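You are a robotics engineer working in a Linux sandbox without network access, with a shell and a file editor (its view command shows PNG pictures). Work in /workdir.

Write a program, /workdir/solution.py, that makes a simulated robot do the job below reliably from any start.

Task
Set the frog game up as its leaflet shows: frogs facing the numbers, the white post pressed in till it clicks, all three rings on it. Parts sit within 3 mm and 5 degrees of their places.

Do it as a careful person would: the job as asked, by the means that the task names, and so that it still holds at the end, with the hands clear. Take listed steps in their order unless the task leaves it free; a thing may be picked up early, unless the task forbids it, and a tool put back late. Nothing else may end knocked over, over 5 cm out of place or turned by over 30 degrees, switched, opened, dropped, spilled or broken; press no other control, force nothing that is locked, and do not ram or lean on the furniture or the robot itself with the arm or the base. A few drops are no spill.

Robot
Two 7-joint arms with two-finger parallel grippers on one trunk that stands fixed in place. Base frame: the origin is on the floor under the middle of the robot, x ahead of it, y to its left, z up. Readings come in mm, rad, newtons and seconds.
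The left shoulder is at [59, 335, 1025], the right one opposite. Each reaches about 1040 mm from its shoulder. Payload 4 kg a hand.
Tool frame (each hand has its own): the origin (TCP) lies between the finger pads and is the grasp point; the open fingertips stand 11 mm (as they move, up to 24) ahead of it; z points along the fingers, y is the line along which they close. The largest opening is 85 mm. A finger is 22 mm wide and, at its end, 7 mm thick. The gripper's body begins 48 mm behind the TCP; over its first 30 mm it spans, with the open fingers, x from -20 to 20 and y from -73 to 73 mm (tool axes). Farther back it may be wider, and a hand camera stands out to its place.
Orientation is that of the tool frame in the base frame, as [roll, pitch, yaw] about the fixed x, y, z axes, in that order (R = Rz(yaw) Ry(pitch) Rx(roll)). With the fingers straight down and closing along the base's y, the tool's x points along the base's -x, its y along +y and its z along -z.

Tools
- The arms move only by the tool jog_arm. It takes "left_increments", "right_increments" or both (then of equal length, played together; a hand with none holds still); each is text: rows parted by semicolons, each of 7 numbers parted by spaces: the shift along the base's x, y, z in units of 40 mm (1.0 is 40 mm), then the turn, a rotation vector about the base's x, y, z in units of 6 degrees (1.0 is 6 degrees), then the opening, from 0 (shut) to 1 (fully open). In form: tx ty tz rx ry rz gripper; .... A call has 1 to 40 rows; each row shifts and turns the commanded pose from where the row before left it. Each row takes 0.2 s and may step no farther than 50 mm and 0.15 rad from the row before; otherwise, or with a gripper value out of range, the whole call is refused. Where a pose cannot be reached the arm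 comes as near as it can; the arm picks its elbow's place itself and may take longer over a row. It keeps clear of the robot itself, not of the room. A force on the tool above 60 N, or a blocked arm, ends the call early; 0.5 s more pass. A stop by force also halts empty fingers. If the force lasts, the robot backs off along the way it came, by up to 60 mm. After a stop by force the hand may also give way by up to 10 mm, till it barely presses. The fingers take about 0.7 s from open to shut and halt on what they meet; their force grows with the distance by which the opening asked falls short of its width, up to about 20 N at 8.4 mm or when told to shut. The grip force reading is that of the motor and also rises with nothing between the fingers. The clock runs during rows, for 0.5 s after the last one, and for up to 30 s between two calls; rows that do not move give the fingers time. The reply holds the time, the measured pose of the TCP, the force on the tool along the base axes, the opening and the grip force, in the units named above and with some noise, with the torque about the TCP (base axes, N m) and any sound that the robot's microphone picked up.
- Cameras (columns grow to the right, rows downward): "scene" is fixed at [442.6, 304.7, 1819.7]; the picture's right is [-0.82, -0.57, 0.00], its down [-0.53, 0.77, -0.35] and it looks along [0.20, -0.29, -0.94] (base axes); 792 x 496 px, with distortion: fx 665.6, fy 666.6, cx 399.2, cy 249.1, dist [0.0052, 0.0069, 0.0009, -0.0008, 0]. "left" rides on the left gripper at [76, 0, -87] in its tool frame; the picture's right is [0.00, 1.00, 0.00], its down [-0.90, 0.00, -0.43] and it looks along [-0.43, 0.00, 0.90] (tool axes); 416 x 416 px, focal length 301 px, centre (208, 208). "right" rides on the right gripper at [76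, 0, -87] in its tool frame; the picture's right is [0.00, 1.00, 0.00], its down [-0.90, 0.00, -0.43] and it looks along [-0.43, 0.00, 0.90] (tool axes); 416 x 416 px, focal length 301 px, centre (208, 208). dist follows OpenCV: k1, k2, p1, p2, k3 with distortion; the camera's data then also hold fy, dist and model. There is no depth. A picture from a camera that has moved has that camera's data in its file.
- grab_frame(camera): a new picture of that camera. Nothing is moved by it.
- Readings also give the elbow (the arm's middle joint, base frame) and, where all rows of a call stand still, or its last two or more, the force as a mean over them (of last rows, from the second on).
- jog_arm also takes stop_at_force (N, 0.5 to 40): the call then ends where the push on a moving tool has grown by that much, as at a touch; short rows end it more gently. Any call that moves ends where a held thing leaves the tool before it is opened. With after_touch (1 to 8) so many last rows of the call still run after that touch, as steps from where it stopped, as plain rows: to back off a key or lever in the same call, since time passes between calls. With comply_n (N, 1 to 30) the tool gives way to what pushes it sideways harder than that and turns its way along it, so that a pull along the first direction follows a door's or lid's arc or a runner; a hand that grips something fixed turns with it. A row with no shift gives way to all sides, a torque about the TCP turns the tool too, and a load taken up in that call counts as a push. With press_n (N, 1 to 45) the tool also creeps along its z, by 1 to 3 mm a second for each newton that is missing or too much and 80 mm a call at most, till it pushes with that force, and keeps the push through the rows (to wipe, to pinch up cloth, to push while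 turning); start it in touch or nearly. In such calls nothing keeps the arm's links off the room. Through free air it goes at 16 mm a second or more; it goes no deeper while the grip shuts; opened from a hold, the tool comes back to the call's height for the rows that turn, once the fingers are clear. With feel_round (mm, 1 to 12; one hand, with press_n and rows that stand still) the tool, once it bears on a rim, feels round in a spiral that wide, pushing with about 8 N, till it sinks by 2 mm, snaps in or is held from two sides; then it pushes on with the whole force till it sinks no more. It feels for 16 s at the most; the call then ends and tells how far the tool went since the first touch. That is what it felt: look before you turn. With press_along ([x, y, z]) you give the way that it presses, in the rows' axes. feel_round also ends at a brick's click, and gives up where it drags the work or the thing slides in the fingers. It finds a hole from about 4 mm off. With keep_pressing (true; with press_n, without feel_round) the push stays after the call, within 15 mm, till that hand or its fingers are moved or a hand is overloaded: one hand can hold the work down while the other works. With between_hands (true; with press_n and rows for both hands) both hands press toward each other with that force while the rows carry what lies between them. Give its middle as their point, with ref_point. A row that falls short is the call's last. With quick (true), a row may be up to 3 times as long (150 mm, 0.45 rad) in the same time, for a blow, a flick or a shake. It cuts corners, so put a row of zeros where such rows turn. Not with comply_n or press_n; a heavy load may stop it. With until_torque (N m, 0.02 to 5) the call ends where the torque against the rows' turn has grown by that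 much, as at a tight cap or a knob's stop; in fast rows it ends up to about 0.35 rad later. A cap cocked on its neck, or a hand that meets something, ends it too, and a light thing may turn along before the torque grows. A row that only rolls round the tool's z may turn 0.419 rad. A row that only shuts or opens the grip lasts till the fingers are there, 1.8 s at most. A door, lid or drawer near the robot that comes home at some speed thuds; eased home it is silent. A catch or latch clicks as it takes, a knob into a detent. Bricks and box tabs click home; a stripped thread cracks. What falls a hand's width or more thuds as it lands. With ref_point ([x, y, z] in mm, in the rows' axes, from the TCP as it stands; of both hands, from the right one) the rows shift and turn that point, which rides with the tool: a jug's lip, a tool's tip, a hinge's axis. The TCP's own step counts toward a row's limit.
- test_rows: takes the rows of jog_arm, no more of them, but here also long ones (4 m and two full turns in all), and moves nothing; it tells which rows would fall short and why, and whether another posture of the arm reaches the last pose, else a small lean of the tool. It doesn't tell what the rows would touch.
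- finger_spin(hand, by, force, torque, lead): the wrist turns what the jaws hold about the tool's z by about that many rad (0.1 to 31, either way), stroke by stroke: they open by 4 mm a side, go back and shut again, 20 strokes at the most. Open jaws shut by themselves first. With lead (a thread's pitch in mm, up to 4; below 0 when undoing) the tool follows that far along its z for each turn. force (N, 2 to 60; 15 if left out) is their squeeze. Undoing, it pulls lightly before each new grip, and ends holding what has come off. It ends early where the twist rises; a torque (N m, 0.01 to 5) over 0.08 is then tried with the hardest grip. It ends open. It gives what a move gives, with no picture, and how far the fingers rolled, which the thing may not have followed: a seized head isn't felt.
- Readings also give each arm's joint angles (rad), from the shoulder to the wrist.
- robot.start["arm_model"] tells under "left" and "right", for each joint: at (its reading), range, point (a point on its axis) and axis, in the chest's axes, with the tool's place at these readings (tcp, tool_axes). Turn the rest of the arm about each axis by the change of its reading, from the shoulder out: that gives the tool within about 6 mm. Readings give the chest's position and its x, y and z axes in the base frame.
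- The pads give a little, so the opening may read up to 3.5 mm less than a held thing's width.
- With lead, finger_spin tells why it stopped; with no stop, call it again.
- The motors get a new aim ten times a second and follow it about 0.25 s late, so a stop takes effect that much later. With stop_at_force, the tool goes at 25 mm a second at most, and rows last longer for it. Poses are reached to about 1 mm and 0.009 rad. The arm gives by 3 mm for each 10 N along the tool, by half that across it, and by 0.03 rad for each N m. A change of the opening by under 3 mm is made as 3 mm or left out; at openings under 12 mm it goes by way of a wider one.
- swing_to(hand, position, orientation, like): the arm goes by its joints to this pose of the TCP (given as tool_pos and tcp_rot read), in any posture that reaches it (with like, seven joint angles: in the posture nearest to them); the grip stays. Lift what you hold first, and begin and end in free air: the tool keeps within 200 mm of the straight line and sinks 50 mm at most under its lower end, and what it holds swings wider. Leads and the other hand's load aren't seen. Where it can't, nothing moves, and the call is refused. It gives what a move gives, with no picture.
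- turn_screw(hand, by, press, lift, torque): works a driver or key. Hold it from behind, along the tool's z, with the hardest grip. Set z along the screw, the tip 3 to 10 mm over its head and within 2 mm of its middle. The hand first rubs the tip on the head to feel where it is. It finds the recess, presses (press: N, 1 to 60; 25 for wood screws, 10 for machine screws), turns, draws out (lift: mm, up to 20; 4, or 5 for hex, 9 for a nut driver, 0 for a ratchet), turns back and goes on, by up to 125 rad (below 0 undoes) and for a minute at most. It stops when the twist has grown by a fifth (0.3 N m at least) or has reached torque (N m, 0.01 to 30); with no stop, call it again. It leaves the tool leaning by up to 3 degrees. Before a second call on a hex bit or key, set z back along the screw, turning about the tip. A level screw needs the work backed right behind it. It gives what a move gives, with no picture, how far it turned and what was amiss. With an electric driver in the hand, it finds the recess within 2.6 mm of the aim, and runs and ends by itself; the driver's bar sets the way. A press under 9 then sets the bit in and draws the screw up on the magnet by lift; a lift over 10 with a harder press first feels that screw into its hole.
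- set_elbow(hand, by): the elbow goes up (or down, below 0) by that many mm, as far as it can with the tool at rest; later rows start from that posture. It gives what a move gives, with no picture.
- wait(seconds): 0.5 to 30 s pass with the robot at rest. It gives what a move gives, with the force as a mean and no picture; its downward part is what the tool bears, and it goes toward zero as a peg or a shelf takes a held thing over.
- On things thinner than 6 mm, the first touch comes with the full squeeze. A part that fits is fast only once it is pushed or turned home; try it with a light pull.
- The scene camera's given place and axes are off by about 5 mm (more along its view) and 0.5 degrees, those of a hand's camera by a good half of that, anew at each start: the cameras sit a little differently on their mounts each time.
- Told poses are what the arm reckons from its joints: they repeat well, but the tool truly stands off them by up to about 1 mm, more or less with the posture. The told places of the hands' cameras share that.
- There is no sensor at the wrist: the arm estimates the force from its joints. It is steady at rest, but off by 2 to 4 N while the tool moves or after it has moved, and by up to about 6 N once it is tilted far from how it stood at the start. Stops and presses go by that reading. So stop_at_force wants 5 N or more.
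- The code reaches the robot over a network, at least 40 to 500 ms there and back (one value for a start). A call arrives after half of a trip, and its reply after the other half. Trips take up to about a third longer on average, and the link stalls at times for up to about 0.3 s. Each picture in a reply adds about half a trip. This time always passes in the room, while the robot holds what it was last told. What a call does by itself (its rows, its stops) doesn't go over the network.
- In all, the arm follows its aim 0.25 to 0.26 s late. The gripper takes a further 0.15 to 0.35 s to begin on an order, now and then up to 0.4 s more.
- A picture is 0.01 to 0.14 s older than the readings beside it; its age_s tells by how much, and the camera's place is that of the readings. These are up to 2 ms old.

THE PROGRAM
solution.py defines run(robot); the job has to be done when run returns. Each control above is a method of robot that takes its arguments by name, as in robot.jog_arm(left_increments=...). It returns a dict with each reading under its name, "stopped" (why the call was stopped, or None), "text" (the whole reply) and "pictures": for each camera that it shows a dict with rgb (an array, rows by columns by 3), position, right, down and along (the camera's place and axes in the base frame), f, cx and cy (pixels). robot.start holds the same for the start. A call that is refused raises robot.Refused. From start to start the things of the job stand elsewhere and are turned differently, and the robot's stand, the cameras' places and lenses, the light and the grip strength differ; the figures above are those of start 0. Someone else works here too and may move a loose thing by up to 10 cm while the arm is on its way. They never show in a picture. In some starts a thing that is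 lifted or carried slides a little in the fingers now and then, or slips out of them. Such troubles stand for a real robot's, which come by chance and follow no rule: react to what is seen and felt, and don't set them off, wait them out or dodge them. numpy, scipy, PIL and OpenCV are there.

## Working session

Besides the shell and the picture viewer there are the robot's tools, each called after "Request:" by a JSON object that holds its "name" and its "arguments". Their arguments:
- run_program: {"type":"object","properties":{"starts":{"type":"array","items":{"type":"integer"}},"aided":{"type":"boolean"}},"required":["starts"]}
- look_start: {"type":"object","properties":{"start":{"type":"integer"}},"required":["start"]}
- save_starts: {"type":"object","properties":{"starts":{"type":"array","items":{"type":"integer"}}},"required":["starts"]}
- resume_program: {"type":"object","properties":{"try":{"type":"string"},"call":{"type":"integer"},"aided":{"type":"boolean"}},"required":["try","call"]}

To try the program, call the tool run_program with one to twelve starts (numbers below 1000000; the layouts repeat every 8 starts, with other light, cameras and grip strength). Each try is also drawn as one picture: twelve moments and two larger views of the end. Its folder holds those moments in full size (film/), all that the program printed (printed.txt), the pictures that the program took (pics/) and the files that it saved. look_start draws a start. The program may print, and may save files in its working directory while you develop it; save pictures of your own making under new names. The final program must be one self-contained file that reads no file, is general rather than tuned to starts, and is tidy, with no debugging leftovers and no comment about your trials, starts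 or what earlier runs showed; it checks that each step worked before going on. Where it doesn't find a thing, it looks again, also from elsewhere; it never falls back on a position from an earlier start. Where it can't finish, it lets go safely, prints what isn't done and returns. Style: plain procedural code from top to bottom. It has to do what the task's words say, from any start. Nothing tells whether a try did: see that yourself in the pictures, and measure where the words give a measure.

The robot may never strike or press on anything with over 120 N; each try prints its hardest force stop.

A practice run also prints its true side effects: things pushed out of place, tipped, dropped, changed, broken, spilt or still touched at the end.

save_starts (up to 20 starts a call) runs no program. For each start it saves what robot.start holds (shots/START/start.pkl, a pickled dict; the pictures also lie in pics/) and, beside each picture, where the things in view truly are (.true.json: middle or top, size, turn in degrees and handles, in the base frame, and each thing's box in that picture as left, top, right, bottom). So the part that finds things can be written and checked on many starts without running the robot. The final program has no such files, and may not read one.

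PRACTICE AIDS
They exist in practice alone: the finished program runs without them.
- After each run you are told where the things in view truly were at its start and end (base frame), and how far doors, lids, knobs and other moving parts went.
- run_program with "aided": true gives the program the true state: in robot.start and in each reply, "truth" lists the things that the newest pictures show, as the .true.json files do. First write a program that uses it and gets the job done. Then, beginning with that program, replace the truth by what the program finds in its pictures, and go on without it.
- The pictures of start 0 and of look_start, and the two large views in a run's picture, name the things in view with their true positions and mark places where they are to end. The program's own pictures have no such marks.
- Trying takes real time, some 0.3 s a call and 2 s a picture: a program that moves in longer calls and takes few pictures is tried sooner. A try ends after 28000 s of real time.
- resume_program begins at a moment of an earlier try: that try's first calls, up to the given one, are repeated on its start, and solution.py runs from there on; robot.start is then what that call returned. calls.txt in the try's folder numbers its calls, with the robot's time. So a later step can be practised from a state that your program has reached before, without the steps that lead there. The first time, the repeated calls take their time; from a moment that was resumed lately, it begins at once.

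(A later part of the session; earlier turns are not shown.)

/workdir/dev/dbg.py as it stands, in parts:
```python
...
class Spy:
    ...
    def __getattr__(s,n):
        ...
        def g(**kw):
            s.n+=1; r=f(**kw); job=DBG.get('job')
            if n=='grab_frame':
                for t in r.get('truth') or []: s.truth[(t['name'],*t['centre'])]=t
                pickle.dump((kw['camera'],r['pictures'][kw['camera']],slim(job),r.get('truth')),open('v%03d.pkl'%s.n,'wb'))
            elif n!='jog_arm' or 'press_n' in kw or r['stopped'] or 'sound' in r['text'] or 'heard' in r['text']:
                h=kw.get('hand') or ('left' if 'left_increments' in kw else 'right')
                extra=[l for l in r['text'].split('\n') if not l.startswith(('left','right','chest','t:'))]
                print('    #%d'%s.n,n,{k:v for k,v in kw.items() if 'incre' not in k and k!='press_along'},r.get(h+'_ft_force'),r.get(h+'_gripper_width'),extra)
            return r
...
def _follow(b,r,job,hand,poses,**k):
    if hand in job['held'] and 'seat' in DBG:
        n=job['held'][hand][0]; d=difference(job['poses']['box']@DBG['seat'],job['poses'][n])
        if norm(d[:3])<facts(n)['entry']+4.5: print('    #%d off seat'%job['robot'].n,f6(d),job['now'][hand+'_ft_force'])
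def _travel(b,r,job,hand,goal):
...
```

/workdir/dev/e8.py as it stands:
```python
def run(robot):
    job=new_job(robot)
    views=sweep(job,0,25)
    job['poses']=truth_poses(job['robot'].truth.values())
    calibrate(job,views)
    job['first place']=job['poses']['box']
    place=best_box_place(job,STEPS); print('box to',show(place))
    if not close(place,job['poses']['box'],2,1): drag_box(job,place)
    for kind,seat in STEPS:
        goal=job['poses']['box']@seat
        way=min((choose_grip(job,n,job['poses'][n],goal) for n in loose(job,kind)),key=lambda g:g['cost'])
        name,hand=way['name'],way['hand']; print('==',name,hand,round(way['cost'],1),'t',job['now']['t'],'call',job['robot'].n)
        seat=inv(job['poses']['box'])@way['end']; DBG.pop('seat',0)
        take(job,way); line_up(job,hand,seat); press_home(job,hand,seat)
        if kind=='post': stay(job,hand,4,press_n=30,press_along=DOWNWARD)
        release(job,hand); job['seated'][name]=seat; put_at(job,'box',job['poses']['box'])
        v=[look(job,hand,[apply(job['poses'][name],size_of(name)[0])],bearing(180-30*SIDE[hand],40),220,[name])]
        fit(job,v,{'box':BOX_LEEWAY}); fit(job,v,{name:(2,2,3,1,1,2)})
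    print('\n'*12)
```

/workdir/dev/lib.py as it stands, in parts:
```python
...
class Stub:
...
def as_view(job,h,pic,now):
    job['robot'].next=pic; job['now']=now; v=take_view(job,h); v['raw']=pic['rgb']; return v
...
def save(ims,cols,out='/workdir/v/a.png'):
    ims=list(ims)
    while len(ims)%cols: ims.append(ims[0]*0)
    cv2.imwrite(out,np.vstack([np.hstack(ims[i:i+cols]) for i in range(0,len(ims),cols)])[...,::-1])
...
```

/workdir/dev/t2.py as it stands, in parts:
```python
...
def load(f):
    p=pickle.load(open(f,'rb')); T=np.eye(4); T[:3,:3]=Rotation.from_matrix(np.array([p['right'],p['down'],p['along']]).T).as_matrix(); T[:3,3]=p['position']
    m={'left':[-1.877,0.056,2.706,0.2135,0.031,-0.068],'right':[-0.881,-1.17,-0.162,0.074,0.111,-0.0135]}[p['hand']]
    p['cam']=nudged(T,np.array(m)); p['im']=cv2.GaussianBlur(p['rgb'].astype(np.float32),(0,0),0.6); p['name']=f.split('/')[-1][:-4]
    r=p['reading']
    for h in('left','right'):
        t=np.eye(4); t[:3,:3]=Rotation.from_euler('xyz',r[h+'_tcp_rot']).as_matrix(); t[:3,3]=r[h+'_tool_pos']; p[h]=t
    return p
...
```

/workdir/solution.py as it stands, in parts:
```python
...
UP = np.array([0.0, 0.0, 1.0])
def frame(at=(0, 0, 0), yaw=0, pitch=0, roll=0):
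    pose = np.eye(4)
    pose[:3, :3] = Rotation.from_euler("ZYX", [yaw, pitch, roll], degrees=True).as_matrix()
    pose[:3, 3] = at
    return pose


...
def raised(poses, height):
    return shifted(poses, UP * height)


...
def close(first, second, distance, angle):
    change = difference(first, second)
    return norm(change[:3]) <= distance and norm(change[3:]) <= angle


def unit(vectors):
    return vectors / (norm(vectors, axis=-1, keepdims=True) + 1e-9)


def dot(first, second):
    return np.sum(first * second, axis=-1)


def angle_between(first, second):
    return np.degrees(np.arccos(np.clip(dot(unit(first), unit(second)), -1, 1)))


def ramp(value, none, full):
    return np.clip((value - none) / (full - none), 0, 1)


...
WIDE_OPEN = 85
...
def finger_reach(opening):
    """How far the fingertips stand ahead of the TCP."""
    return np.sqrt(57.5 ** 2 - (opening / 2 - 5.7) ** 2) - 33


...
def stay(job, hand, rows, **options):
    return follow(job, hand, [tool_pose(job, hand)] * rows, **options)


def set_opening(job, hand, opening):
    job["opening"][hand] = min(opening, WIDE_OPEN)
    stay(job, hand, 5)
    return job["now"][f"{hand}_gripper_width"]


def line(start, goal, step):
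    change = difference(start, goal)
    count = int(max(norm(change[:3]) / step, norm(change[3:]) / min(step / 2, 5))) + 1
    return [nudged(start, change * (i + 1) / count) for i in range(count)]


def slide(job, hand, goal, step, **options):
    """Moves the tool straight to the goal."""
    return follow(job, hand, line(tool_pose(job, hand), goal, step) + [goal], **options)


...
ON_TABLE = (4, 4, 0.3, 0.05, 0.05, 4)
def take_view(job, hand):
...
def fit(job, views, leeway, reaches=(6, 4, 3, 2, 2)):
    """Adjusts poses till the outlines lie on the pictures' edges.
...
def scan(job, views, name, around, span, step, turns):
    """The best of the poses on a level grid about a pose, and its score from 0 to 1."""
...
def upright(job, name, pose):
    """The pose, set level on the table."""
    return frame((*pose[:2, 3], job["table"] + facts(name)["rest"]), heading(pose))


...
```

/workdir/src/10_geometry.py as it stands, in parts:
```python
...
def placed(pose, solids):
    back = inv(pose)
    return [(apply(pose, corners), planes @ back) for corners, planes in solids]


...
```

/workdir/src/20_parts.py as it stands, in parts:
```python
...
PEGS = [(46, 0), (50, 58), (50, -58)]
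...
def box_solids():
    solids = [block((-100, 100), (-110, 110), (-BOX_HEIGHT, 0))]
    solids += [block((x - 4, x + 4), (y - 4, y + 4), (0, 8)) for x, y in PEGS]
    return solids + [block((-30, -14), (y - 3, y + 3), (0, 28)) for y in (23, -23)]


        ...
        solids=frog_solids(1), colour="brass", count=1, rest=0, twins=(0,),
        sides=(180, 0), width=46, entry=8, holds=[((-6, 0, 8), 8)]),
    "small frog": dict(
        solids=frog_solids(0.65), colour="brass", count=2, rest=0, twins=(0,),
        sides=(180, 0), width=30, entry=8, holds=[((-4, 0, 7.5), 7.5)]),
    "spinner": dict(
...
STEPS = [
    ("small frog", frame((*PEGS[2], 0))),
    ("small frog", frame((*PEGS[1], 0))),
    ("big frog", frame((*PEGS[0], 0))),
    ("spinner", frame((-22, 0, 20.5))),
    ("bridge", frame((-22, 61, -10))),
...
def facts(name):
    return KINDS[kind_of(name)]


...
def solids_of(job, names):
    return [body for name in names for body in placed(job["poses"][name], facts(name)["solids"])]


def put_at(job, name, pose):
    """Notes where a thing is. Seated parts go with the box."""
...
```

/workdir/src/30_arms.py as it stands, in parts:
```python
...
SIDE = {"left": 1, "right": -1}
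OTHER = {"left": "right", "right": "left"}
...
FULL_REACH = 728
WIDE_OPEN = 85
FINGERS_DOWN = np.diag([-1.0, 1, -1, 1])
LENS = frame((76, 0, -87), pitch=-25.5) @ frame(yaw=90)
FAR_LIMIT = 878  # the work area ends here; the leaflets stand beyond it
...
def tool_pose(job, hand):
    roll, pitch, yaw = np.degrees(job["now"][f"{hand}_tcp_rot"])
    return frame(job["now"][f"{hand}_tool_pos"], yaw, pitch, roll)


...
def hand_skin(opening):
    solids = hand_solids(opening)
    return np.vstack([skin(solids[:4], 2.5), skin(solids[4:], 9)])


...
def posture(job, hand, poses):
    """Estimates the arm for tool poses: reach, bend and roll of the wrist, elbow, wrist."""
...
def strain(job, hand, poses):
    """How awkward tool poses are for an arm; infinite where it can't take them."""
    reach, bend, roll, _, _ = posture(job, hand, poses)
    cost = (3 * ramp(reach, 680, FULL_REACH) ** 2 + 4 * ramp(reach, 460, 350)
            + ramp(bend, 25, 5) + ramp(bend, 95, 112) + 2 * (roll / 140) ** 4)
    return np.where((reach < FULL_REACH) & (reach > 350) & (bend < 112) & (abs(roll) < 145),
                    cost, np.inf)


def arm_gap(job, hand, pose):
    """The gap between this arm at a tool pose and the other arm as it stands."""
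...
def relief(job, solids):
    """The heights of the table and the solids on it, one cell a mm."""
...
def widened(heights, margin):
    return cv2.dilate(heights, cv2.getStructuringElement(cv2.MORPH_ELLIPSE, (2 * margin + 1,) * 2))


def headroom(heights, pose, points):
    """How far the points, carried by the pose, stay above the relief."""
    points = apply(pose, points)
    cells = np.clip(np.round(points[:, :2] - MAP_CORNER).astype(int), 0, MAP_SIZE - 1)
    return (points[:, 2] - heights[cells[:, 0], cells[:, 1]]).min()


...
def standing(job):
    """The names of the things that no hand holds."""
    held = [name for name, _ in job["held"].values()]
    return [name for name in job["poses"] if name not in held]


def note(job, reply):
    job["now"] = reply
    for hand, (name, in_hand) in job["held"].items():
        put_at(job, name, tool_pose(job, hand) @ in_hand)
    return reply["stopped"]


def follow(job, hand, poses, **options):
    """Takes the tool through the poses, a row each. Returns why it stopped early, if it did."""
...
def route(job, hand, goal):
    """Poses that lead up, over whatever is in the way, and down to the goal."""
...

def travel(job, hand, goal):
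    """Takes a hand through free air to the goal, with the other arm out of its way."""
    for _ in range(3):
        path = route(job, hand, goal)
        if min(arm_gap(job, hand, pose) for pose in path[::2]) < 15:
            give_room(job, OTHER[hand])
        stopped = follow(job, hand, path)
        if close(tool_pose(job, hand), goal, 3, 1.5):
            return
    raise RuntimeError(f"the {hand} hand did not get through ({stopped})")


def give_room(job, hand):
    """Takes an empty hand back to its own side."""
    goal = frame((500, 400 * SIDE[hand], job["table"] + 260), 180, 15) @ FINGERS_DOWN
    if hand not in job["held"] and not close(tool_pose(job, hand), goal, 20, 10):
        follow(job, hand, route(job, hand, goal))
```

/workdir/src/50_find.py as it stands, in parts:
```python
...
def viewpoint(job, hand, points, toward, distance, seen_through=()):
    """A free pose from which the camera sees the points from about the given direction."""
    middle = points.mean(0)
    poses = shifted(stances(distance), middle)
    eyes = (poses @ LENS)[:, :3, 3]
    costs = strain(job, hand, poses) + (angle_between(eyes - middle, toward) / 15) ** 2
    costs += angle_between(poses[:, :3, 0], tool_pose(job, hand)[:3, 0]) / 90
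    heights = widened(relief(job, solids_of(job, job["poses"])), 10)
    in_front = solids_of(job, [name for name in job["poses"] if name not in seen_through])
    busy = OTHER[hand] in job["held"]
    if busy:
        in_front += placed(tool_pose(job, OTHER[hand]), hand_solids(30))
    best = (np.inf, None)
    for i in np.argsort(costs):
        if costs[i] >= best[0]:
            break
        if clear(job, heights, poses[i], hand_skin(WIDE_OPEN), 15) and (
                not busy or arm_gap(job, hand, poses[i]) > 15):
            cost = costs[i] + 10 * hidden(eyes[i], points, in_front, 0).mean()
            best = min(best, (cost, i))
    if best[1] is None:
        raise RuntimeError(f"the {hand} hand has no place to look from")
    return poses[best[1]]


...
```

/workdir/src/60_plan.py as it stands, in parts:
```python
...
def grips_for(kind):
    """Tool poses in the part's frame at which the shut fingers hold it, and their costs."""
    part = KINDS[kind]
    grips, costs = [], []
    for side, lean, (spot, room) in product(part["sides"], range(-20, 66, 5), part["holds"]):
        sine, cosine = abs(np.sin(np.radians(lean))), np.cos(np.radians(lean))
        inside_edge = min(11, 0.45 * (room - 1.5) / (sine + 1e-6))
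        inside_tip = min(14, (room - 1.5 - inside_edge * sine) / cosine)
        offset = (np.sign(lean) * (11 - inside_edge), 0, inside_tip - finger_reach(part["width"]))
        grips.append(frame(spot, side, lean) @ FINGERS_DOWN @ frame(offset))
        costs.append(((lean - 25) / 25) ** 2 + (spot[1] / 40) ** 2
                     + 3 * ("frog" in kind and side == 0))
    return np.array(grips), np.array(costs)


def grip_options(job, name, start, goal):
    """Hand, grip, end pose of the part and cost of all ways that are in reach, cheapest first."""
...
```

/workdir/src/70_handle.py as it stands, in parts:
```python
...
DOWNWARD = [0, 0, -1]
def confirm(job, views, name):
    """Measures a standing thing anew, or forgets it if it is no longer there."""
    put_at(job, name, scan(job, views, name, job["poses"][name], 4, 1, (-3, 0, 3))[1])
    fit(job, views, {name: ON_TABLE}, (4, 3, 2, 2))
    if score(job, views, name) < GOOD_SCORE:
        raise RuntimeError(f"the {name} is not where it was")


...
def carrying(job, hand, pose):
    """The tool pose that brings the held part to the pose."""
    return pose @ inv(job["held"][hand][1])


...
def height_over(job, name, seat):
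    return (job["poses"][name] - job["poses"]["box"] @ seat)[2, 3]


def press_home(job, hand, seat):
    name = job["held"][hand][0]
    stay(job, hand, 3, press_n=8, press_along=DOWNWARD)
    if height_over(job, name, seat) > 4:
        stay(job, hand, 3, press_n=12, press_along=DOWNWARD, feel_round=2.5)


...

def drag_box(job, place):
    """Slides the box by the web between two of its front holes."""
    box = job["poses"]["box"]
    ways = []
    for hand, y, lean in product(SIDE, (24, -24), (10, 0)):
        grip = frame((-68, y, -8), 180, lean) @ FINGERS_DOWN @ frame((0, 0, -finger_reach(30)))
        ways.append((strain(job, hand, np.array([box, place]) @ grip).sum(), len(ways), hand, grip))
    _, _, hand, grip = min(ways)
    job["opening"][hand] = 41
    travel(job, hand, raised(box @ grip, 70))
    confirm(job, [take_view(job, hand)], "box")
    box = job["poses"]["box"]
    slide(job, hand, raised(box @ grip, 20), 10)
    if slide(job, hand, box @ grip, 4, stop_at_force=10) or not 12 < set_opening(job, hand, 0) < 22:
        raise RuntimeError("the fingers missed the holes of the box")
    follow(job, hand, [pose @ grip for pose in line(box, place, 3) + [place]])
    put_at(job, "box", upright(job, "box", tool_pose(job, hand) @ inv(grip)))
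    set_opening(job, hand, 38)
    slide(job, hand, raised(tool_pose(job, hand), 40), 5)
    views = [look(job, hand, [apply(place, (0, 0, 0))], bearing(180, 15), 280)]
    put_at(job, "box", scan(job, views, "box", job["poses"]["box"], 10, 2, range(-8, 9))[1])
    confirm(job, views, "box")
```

```bash
cd /workdir && python3 - <<'E'
s=open('src/30_arms.py').read()
s=s.replace('''    reach, bend, roll, _, _ = posture(job, hand, poses)
    cost = (3 * ramp(reach, 680, FULL_REACH) ** 2 + 4 * ramp(reach, 460, 350)
            + ramp(bend, 25, 5) + ramp(bend, 95, 112) + 2 * (roll / 140) ** 4)
''','''    reach, bend, roll, elbow, wrist = posture(job, hand, poses)
    level = unit((wrist - elbow) * (1, 1, 0))
    dip = np.degrees(np.arctan2(dot(poses[..., :3, 2], level), -poses[..., 2, 2]))
    dip = angle_between(wrist - elbow, -UP) - dip
    cost = (3 * ramp(reach, 680, FULL_REACH) ** 2 + 4 * ramp(reach, 460, 350)
            + 2 * ramp(dip, 30, -30) + ramp(bend, 95, 112) + 2 * (roll / 140) ** 4)
''')
s=s[:s.index('def travel(')]+'''def travel(job, hand, goal):
    """Takes a hand through free air to the goal, with the other arm out of its way."""
    for attempt in range(3):
        if attempt == 2 or (hand not in job["held"] and (attempt or wound_up(job, hand))):
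            withdraw(job, hand)
        path = route(job, hand, goal)
        if OTHER[hand] not in job["held"] and min(arm_gap(job, hand, pose) for pose in path) < 60:
            withdraw(job, OTHER[hand])
        stopped = follow(job, hand, path)
        if close(tool_pose(job, hand), goal, 3, 1.5):
            return
        if stopped:
            break
    raise RuntimeError(f"the {hand} hand did not get through ({stopped})")


def wound_up(job, hand):
    _, _, swivel, _, twist, _, _ = np.degrees(job["now"][f"{hand}_joint angles"])
    return abs(swivel) > 55 or abs(twist) > 80


def withdraw(job, hand):
    """Takes a hand back to its own side, and its arm to an easy posture."""
    goal = frame((520, 400 * SIDE[hand], job["table"] + 270), 180, 20) @ FINGERS_DOWN
    if not close(tool_pose(job, hand), goal, 20, 10):
        follow(job, hand, route(job, hand, goal))
    if abs(np.subtract(job["now"][f"{hand}_joint angles"], EASY_POSTURE)).max() > 0.6:
        try:
            note(job, job["robot"].swing_to(
                hand=hand, position=goal[:3, 3].tolist(), like=EASY_POSTURE,
                orientation=Rotation.from_matrix(goal[:3, :3]).as_euler("xyz").tolist()))
        except job["robot"].Refused:
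            note(job, job["robot"].set_elbow(hand=hand, by=150))
'''
s=s.replace("WIDE_OPEN = 85\n","WIDE_OPEN = 85\nEASY_POSTURE = [-0.18, 0.21, 0, 1.8, 0, 0.79, 0.16]\n")
open('src/30_arms.py','w').write(s)
s=open('src/50_find.py').read()
s=s.replace("costs = strain(job, hand, poses) + (angle","costs = 2 * strain(job, hand, poses) + (angle")
open('src/50_find.py','w').write(s)
E
cat src/*.py dev/dbg.py dev/e8.py > solution.py
```

```text
(no output)
```

Request:
{"name": "run_program", "arguments": {"starts": [0], "aided": true}}

```text
start 0: the program crashed; ended at 252 s after 91 calls; force stops 0; side effects: none; picture: runs/013_start0/film.png
truly, at the start (base frame, mm): frog game box middle [739.0, -10.0, 786.0], turned -85.0 degrees; red back board middle [719.0, -281.0, 804.0], turned -86.0 degrees; blue side board middle [666.0, -265.0, 791.0], turned -86.0 degrees; brass bridge middle [539.0, -161.0, 761.0], turned -116.0 degrees; blue side board middle [614.0, -269.0, 791.0], turned -86.0 degrees; brass bridge middle [673.0, -435.0, 761.0], turned -55.0 degrees; big brass frog middle [755.0, 268.0, 772.0], turned -59.0 degrees; small brass frog middle [746.0, 349.0, 763.0], turned -65.0 degrees; small brass frog middle [744.0, 158.0, 763.0], turned -100.0 degrees; paddle spinner middle [553.0, 141.0, 755.0], turned -110.0 degrees; throwing ring middle [686.0, 356.0, 744.0], turned -78.0 degrees; throwing ring middle [659.0, 258.0, 744.0], turned -94.0 degrees; throwing ring middle [589.0, 54.0, 744.0], turned -71.0 degrees; white ring post middle [633.0, -367.0, 775.0], turned -86.0 degrees; board holder middle [667.0, -285.0, 750.0], turned -86.0 degrees
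truly, at the end (base frame, mm): frog game box middle [709.0, -11.0, 786.0], turned -94.0 degrees; red back board middle [719.0, -281.0, 804.0], turned -86.0 degrees; blue side board middle [666.0, -265.0, 791.0], turned -86.0 degrees; brass bridge middle [539.0, -161.0, 761.0], turned -116.0 degrees; blue side board middle [614.0, -269.0, 791.0], turned -86.0 degrees; brass bridge middle [673.0, -435.0, 761.0], turned -55.0 degrees; big brass frog middle [755.0, 268.0, 772.0], turned -59.0 degrees; small brass frog middle [763.0, 44.0, 827.0], turned -93.0 degrees; small brass frog middle [756.0, -72.0, 827.0], turned -93.0 degrees; paddle spinner middle [553.0, 141.0, 755.0], turned -110.0 degrees; throwing ring middle [686.0, 356.0, 744.0], turned -78.0 degrees; throwing ring middle [659.0, 258.0, 744.0], turned -94.0 degrees; throwing ring middle [589.0, 54.0, 744.0], turned -71.0 degrees; white ring post middle [633.0, -367.0, 775.0], turned -86.0 degrees; brass roof knob middle [640.0, -540.0, 752.0], turned -90.0 degrees; board holder middle [667.0, -285.0, 750.0], turned -86.0 degrees
[0.17 -0.28 12.33 0.25 -0.13 0.31] [1.7, 0.3, -1.6]
  #60 fit small frog 2 0.82 [0.29 -0.28 0.40 -0.01 0.64 -0.04]; box 0.71 [0.27 -0.15 0.14 -0.00 -0.02 -0.00]
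    #61 off seat [-0.01 -0.23 12.41 -0.23 0.24 -0.25] [2.7, -0.3, -1.1]
    #62 off seat [0.17 0.04 9.67 0.14 -0.16 -0.24] [3.3, 0.3, -1.9]
    #63 off seat [0.63 -0.18 8.52 -0.18 0.18 0.29] [3.1, 0.3, -1.8]
    #64 jog_arm {'press_n': 8} [-1.5, 2.4, 6.2] 30.4 []
    #64 off seat [0.08 -0.70 7.43 -0.33 0.13 0.22] [-1.5, 2.4, 6.2]
    #65 jog_arm {'press_n': 12, 'feel_round': 2.5} [1.4, 1.1, 0.5] 30.4 ['the left tool went since the first touch: [-0.6, 0.5, -7.5]', 'stopped in row 3 (left hand): it sank and bears again, or is held from two sides; the commanded pose is now the measured one']
    #65 off seat [0.24 -0.38 0.08 -0.38 -1.36 0.07] [1.4, 1.1, 0.5]
  #69 fit box 0.76 [0.30 0.17 0.39 0.02 0.10 -0.00]
  #69 fit small frog 2 0.71 [0.58 -0.22 -0.06 -0.04 0.04 -0.82]
== small frog 1 left 0.3 t 208.3 call 69
  #71 fit small frog 1 0.78 [0.08 0.17 -0.16 0.00 0.01 -0.73]
  #78 fit small frog 1 0.83 [-0.77 -0.25 0.59 0.36 1.80 -0.10]; box 0.75 [-0.28 -0.16 0.11 -0.03 -0.05 -0.01]
  #82 fit small frog 1 0.82 [-0.24 -0.29 0.44 0.28 0.47 -0.13]; box 0.75 [-0.08 0.09 -0.07 -0.02 -0.04 -0.03]
    #83 off seat [0.27 0.00 11.61 -0.02 0.18 -0.04] [1.1, 0.3, 1.2]
    #84 off seat [-0.03 -0.09 9.51 0.03 0.18 -0.01] [0.9, 0.8, 1.1]
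    #85 off seat [0.19 -0.07 9.66 -0.39 -0.11 0.04] [1.2, 1.0, 0.5]
    #86 jog_arm {'press_n': 8} [0.1, 2.0, 5.6] 30.4 []
    #86 off seat [0.52 -0.30 9.19 -0.28 -0.34 0.03] [0.1, 2.0, 5.6]
    #87 jog_arm {'press_n': 12, 'feel_round': 2.5} [1.4, -0.5, 1.9] 30.4 ['the left tool went since the first touch: [-1.4, 0.4, -9.1]', 'stopped in row 3 (left hand): it sank and bears again, or is held from two sides; the commanded pose is now the measured one']
    #87 off seat [-0.75 0.12 -0.08 -0.23 -0.51 -0.12] [1.4, -0.5, 1.9]
  #91 fit box 0.75 [0.42 0.02 0.08 0.05 0.14 0.05]
  #91 fit small frog 1 0.68 [0.37 0.06 -0.38 0.07 -0.02 -0.51]
Traceback (most recent call last):
  File "solution.py", line 1289, in run
    name,hand=way['name'],way['hand']; print('==',name,hand,round(way['cost'],1),'t',job['now']['t'],'call',job['robot'].n)
              ~~~^^^^^^^^
KeyError: 'name'
```

```bash
cd /workdir; cat runs/013_start0/printed.txt | cut -c1-260 | head -150
```

```text
  #20 odd posture left [  89.   63.   52.   87.   31.   34. -114.] [548.  65. -62.] 187
  #22 odd posture left [-34.  93. -95.  69.  45.  54.  36.] [604.  66.  34.] 296
    #25 swing_to {'hand': 'left', 'position': [520.0, 400.0, 1010.0], 'like': [-0.18, 0.21, 0, 1.8, 0, 0.79, 0.16], 'orientation': [3.141592653589793, -0.34906585039886573, -2.220446049250313e-16]} [0.4, 0.5, -0.8] 85.2 []
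  #29 odd posture right [  72.   48.   31.   86.   44.   41. -112.] [549.  58. -57.] 101
  #31 odd posture right [-35.  90. -89.  68.  36.  54.  42.] [607.  67.  36.] 276
    #34 swing_to {'hand': 'right', 'position': [520.0, -400.0, 1010.0], 'like': [-0.18, 0.21, 0, 1.8, 0, 0.79, 0.16], 'orientation': [3.141592653589793, -0.34906585039886573, -2.220446049250313e-16]} [-0.4, 0.7, -1.0] 85.2 []
  #36 fit box 0.78 [-0.43 0.04 0.23 0.01 0.01 0.49]; left[-1.54 0.54 2.38 0.17 -0.00 -0.07]; right[-0.84 -0.85 -0.43 0.08 0.09 0.00]
box to (706.6 -24.9 804.2 | -15.5 0.0 0.0)
  #39 fit box 0.77 [0.80 -0.10 0.10 -0.00 0.00 0.01]
  #47 fit box 0.74 [0.40 -0.05 0.08 0.00 0.01 -0.90]
== small frog 2 left 0.7 t 165.5 call 47
  #49 fit small frog 2 0.75 [-0.26 -0.15 -0.13 -0.00 0.00 -0.99]
  #56 fit small frog 2 0.86 [-0.24 -0.44 0.68 0.06 0.36 0.01]; box 0.73 [-0.23 -0.28 -0.06 -0.00 -0.02 -0.03]
    #59 off seat [0.17 -0.28 12.33 0.25 -0.13 0.31] [1.7, 0.3, -1.6]
  #60 fit small frog 2 0.82 [0.29 -0.28 0.40 -0.01 0.64 -0.04]; box 0.71 [0.27 -0.15 0.14 -0.00 -0.02 -0.00]
    #61 off seat [-0.01 -0.23 12.41 -0.23 0.24 -0.25] [2.7, -0.3, -1.1]
    #62 off seat [0.17 0.04 9.67 0.14 -0.16 -0.24] [3.3, 0.3, -1.9]
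    #63 off seat [0.63 -0.18 8.52 -0.18 0.18 0.29] [3.1, 0.3, -1.8]
    #64 jog_arm {'press_n': 8} [-1.5, 2.4, 6.2] 30.4 []
    #64 off seat [0.08 -0.70 7.43 -0.33 0.13 0.22] [-1.5, 2.4, 6.2]
    #65 jog_arm {'press_n': 12, 'feel_round': 2.5} [1.4, 1.1, 0.5] 30.4 ['the left tool went since the first touch: [-0.6, 0.5, -7.5]', 'stopped in row 3 (left hand): it sank and bears again, or is held from two sides; the commanded pose is now the measured on
    #65 off seat [0.24 -0.38 0.08 -0.38 -1.36 0.07] [1.4, 1.1, 0.5]
  #69 fit box 0.76 [0.30 0.17 0.39 0.02 0.10 -0.00]
  #69 fit small frog 2 0.71 [0.58 -0.22 -0.06 -0.04 0.04 -0.82]
== small frog 1 left 0.3 t 208.3 call 69
  #71 fit small frog 1 0.78 [0.08 0.17 -0.16 0.00 0.01 -0.73]
  #78 fit small frog 1 0.83 [-0.77 -0.25 0.59 0.36 1.80 -0.10]; box 0.75 [-0.28 -0.16 0.11 -0.03 -0.05 -0.01]
  #82 fit small frog 1 0.82 [-0.24 -0.29 0.44 0.28 0.47 -0.13]; box 0.75 [-0.08 0.09 -0.07 -0.02 -0.04 -0.03]
    #83 off seat [0.27 0.00 11.61 -0.02 0.18 -0.04] [1.1, 0.3, 1.2]
    #84 off seat [-0.03 -0.09 9.51 0.03 0.18 -0.01] [0.9, 0.8, 1.1]
    #85 off seat [0.19 -0.07 9.66 -0.39 -0.11 0.04] [1.2, 1.0, 0.5]
    #86 jog_arm {'press_n': 8} [0.1, 2.0, 5.6] 30.4 []
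    #86 off seat [0.52 -0.30 9.19 -0.28 -0.34 0.03] [0.1, 2.0, 5.6]
    #87 jog_arm {'press_n': 12, 'feel_round': 2.5} [1.4, -0.5, 1.9] 30.4 ['the left tool went since the first touch: [-1.4, 0.4, -9.1]', 'stopped in row 3 (left hand): it sank and bears again, or is held from two sides; the commanded pose is now the measured o
    #87 off seat [-0.75 0.12 -0.08 -0.23 -0.51 -0.12] [1.4, -0.5, 1.9]
  #91 fit box 0.75 [0.42 0.02 0.08 0.05 0.14 0.05]
  #91 fit small frog 1 0.68 [0.37 0.06 -0.38 0.07 -0.02 -0.51]
Traceback (most recent call last):
  File "solution.py", line 1289, in run
    name,hand=way['name'],way['hand']; print('==',name,hand,round(way['cost'],1),'t',job['now']['t'],'call',job['robot'].n)
              ~~~^^^^^^^^
KeyError: 'name'
```

```bash
cd /workdir && cat >> dev/lib.py <<'E'
def ld(run,n,job=None):
    h,pic,j,truth=pickle.load(open(glob.glob(f'/workdir/runs/{run}*/v{n:03d}.pkl')[0],'rb'))
    j['robot']=Stub(); v=as_view(j,h,pic,j['now']); return j,v
def nums(run): return [int(f[-7:-4]) for f in sorted(glob.glob(f'/workdir/runs/{run}*/v[0-9]*.pkl'))]
def label(im,t): return cv2.putText(im.copy(),str(t),(5,18),0,.6,(255,0,255),2)
E
cat > dev/t.py <<'E'
exec(open('dev/lib.py').read())
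N=nums('013'); save([label(ld('013',n)[1]['raw'],n) for n in N],5)
job,v=ld('013',91); goal=job['poses']['box']@STEPS[2][1]; name='big frog'
opts=grip_options(job,name,job['poses'][name],goal)
around=relief(job,solids_of(job,set(standing(job))-{name})); own=relief(job,placed(goal,facts(name)['solids'])+solids_of(job,[name]))
for h,g,e,c in opts[:8]:
    print(h,round(c,1),round(np.degrees(np.arcsin(g[2,0]))),[round(headroom(widened(H,m),P@g,hand_skin(53)),1) for P in (job['poses'][name],e) for H,m in ((around,2),(around,1),(own,2))])
E
python3 dev/t.py
```

```text
left 0.3 25 [np.float64(2.4), np.float64(2.4), np.float64(2.4), np.float64(-12.4), np.float64(-9.2), np.float64(12.3)]
left 0.3 20 [np.float64(2.4), np.float64(2.4), np.float64(2.4), np.float64(-13.0), np.float64(-9.9), np.float64(12.7)]
left 0.4 30 [np.float64(2.3), np.float64(2.3), np.float64(2.3), np.float64(-12.0), np.float64(-6.9), np.float64(11.9)]
left 0.8 35 [np.float64(2.3), np.float64(2.3), np.float64(2.3), np.float64(-10.7), np.float64(-7.2), np.float64(14.6)]
left 1.4 15 [np.float64(2.5), np.float64(2.5), np.float64(2.5), np.float64(-13.8), np.float64(-9.6), np.float64(11.3)]
left 1.5 40 [np.float64(2.2), np.float64(2.2), np.float64(2.2), np.float64(-10.3), np.float64(1.6), np.float64(35.3)]
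left 2.3 45 [np.float64(2.1), np.float64(2.1), np.float64(2.1), np.float64(-8.8), np.float64(2.4), np.float64(47.3)]
right 3.0 45 [np.float64(2.1), np.float64(2.1), np.float64(2.1), np.float64(-8.8), np.float64(2.4), np.float64(47.3)]
```

View /workdir/v/a.png

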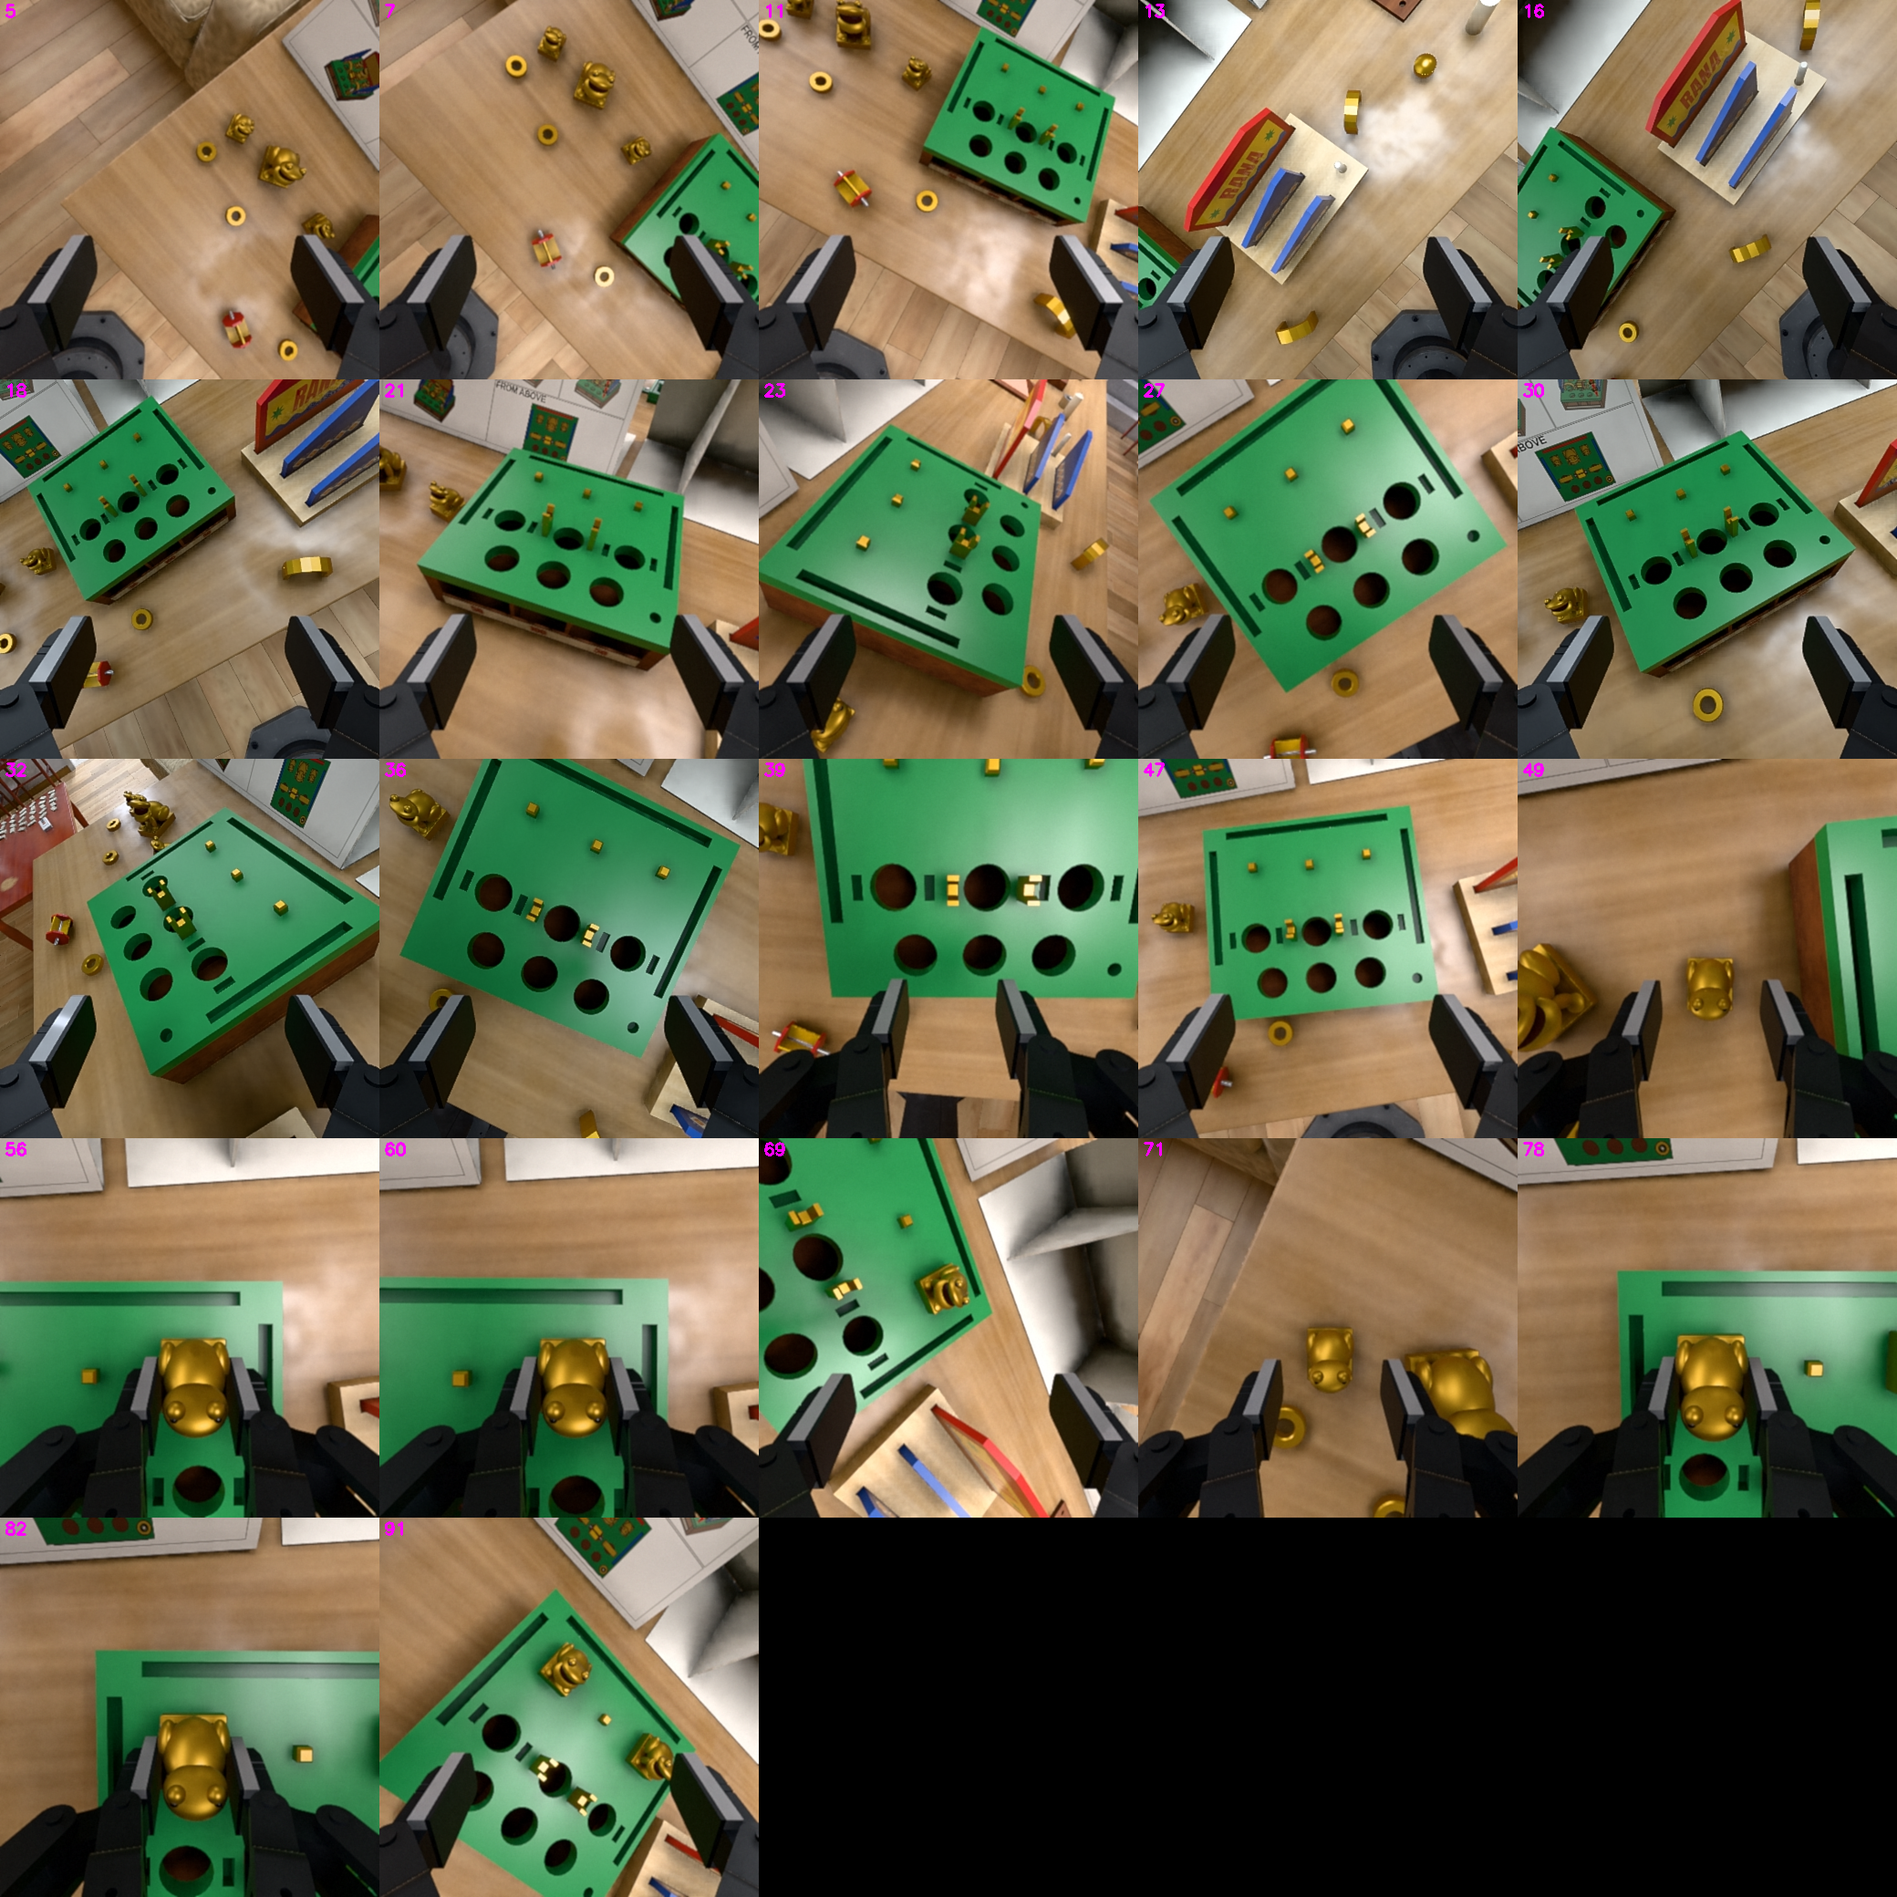

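```bash
cd /workdir && python3 - <<'E'
s=open('src/20_parts.py').read()
s=s.replace("holds=[((-6, 0, 8), 8)])","holds=[((-6, 0, 8), 8), ((-13, 0, 8), 8)])")
s=s.replace("holds=[((-4, 0, 7.5), 7.5)])","holds=[((-4, 0, 7.5), 7.5), ((-9, 0, 7.5), 7.5)])")
s=s.replace("(0, 8)) for x, y in PEGS","(0, 8.5)) for x, y in PEGS").replace("entry=8,","entry=9,")
open('src/20_parts.py','w').write(s)
s=open('src/60_plan.py').read()
s=s.replace("(spot[1] / 40) ** 2\n","(spot[0] / 15) ** 2 + (spot[1] / 40) ** 2\n")
open('src/60_plan.py','w').write(s)
s=open('src/70_handle.py').read()
s=s[:s.index('def drag_box')]+'''def drag_box(job, place):
    """Slides the box, with a finger in each of its outer front holes."""
    box = job["poses"]["box"]
    grip = frame((-68, 0, -9), 180, 10) @ FINGERS_DOWN @ frame((0, 0, -finger_reach(65)))
    hand = min(SIDE, key=lambda hand: strain(job, hand, np.array([box, place]) @ grip).sum())
    job["opening"][hand] = WIDE_OPEN
    travel(job, hand, raised(box @ grip, 70))
    confirm(job, [take_view(job, hand)], "box")
    box = job["poses"]["box"]
    slide(job, hand, raised(box @ grip, 20), 10)
    if slide(job, hand, box @ grip, 4, stop_at_force=12) or abs(set_opening(job, hand, 0) - 67) > 9:
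        raise RuntimeError("the fingers missed the holes of the box")
    for _ in range(3):
        grip = inv(box) @ tool_pose(job, hand)
        follow(job, hand, [pose @ grip for pose in line(box, place, 3) + [place]])
        put_at(job, "box", upright(job, "box", tool_pose(job, hand) @ inv(grip)))
        views = [take_view(job, hand)]
        put_at(job, "box", scan(job, views, "box", job["poses"]["box"], 12, 2, range(-9, 10))[1])
        fit(job, views, {"box": ON_TABLE})
        box = job["poses"]["box"]
        if close(box, place, 3, 1.5):
            break
    set_opening(job, hand, 80)
    slide(job, hand, raised(tool_pose(job, hand), 70), 5)
    confirm(job, [take_view(job, hand)], "box")
'''
s=s.replace('''    stay(job, hand, 3, press_n=8, press_along=DOWNWARD)
    if height_over(job, name, seat) > 4:
        stay(job, hand, 3, press_n=12, press_along=DOWNWARD, feel_round=2.5)
''','''    slide(job, hand, carrying(job, hand, raised(job["poses"]["box"] @ seat, 4)), 1.5, stop_at_force=9)
    if height_over(job, name, seat) > 6:
        stay(job, hand, 3, press_n=12, press_along=DOWNWARD, feel_round=2.5)
    stay(job, hand, 5, press_n=12, press_along=DOWNWARD)
''')
open('src/70_handle.py','w').write(s)
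E
sed -i "s/if norm(d\[:3\])<facts(n)\['entry'\]+4.5/if norm(d[:3])<facts(n)['entry']+1.8 or k/" dev/dbg.py
sed -i "s/print('    #%d'%s.n,n,{k:v for k,v in kw.items() if 'incre' not in k and k!='press_along'},r.get(h+'_ft_force'),r.get(h+'_gripper_width'),extra)/print('    #%d'%s.n,n[:5],[(k[:5],v) for k,v in kw.items() if k in('press_n','feel_round','stop_at_force','comply_n','hand')],r.get(h+'_ft_force'),r.get(h+'_gripper_width'),' | '.join(extra).replace('; the commanded pose is now the measured one','').replace('tool went since the first touch','went')[:170])/" dev/dbg.py
cat src/*.py dev/dbg.py dev/e8.py > solution.py
```

```text
(no output)
```

Request:
{"name": "run_program", "arguments": {"starts": [0], "aided": true}}

```text
start 0: the program crashed; ended at 269 s after 99 calls; force stops 0; side effects: none; picture: runs/014_start0/film.png
truly, at the start (base frame, mm): frog game box middle [739.0, -10.0, 786.0], turned -85.0 degrees; red back board middle [719.0, -281.0, 804.0], turned -86.0 degrees; blue side board middle [666.0, -265.0, 791.0], turned -86.0 degrees; brass bridge middle [539.0, -161.0, 761.0], turned -116.0 degrees; blue side board middle [614.0, -269.0, 791.0], turned -86.0 degrees; brass bridge middle [673.0, -435.0, 761.0], turned -55.0 degrees; big brass frog middle [755.0, 268.0, 772.0], turned -59.0 degrees; small brass frog middle [746.0, 349.0, 763.0], turned -65.0 degrees; small brass frog middle [744.0, 158.0, 763.0], turned -100.0 degrees; paddle spinner middle [553.0, 141.0, 755.0], turned -110.0 degrees; throwing ring middle [686.0, 356.0, 744.0], turned -78.0 degrees; throwing ring middle [659.0, 258.0, 744.0], turned -94.0 degrees; throwing ring middle [589.0, 54.0, 744.0], turned -71.0 degrees; white ring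 post middle [633.0, -367.0, 775.0], turned -86.0 degrees; board holder middle [667.0, -285.0, 750.0], turned -86.0 degrees
truly, at the end (base frame, mm): frog game box middle [693.0, -23.0, 786.0], turned -113.0 degrees; red back board middle [719.0, -281.0, 804.0], turned -86.0 degrees; blue side board middle [666.0, -265.0, 791.0], turned -86.0 degrees; brass bridge middle [539.0, -161.0, 761.0], turned -116.0 degrees; blue side board middle [614.0, -269.0, 791.0], turned -86.0 degrees; brass bridge middle [673.0, -435.0, 761.0], turned -55.0 degrees; big brass frog middle [745.0, 202.0, 772.0], turned -52.0 degrees; small brass frog middle [762.0, 11.0, 827.0], turned -112.0 degrees; small brass frog middle [717.0, -96.0, 827.0], turned -112.0 degrees; throwing ring middle [686.0, 356.0, 744.0], turned -78.0 degrees; throwing ring middle [659.0, 258.0, 744.0], turned -94.0 degrees; throwing ring middle [589.0, 54.0, 744.0], turned -71.0 degrees; white ring post middle [633.0, -367.0, 775.0], turned -86.0 degrees; frog game leaflet middle [989.0, 200.0, 873.0], turned -90.0 degrees; brass roof knob middle [640.0, -540.0, 752.0], turned -90.0 degrees; board holder middle [667.0, -285.0, 750.0], turned -86.0 degrees
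 -0.02 -0.04 0.07]
    #66 off seat [0.35 -0.83 10.48 0.10 0.11 -0.17] [1.8, 1.0, -1.1]
    #67 off seat [-0.08 0.73 10.08 0.10 0.11 -0.17] [1.3, 0.2, -0.9]
    #68 off seat [0.29 0.17 9.11 -0.00 -0.18 0.19] [-0.3, 2.0, 5.0]
    #69 jog_a [('press', 12), ('feel_', 2.5)] [0.7, 1.5, -0.3] 30.4 the left went: [-1.8, 1.2, -9.6] | stopped in row 3 (left hand): it sank and bears again, or is held from two sides
    #69 off seat [-1.42 0.06 -0.37 -0.37 -1.04 -0.13] [0.7, 1.5, -0.3]
    #70 jog_a [('press', 12)] [-4.5, 5.1, 10.1] 30.4 
    #70 off seat [-0.97 0.08 -0.43 -0.37 -1.33 -0.13] [-4.5, 5.1, 10.1]
  #74 fit box 0.74 [0.77 0.15 0.20 0.01 0.07 -0.00]
  #74 fit small frog 2 0.78 [1.26 -0.10 -1.63 0.08 0.10 -0.88]
== small frog 1 left 0.5 t 212.4 call 74
  #76 fit small frog 1 0.77 [-0.66 0.35 -0.19 -0.00 0.01 0.87]
  #83 fit small frog 1 0.83 [-0.92 -0.39 0.38 0.20 2.38 -0.30]; box 0.72 [-0.40 -0.07 0.13 -0.04 -0.07 -0.04]
  #87 fit small frog 1 0.83 [-0.01 0.13 0.64 0.10 0.18 -0.19]; box 0.71 [-0.11 0.18 -0.07 -0.02 -0.04 -0.00]
    #89 off seat [-0.33 0.93 10.69 0.02 0.27 -0.02] [1.2, 0.2, -0.9]
    #90 off seat [0.15 -0.51 10.19 0.02 0.27 -0.14] [0.8, 0.3, -1.2]
    #91 off seat [1.01 -1.18 9.09 -0.29 -0.42 -0.16] [0.4, 0.7, 5.3]
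    #92 jog_a [('press', 12), ('feel_', 2.5)] [0.4, 0.7, 2.1] 30.4 the left went: [-1.6, 1.9, -9.2] | stopped in row 3 (left hand): it sank and bears again, or is held from two sides
    #92 off seat [-1.05 0.36 0.04 0.08 -0.76 -0.12] [0.4, 0.7, 2.1]
    #93 jog_a [('press', 12)] [-3.9, 3.1, 10.5] 30.4 
    #93 off seat [-0.40 0.37 -0.03 0.09 -0.99 -0.12] [-3.9, 3.1, 10.5]
  #97 fit box 0.77 [0.80 0.06 0.01 0.02 0.14 0.06]
  #97 fit small frog 1 0.77 [1.12 -0.13 -1.58 0.17 0.08 -1.26]
== big frog left 2.8 t 263.6 call 97
  #99 fit big frog 0.01 [0.12 -1.07 0.00 -0.00 0.00 -0.01]
Traceback (most recent call last):
  File "solution.py", line 1295, in run
    take(job,way); line_up(job,hand,seat); press_home(job,hand,seat)
    ~~~~^^^^^^^^^
  File "solution.py", line 1144, in take
    confirm(job, [take_view(job, hand)], name)
    ~~~~~~~^^^^^^^^^^^^^^^^^^^^^^^^^^^^^^^^^^^
  File "solution.py", line 1135, in confirm
    raise RuntimeError(f"the {name} is not where it was")
RuntimeError: the big frog is not where it was
```

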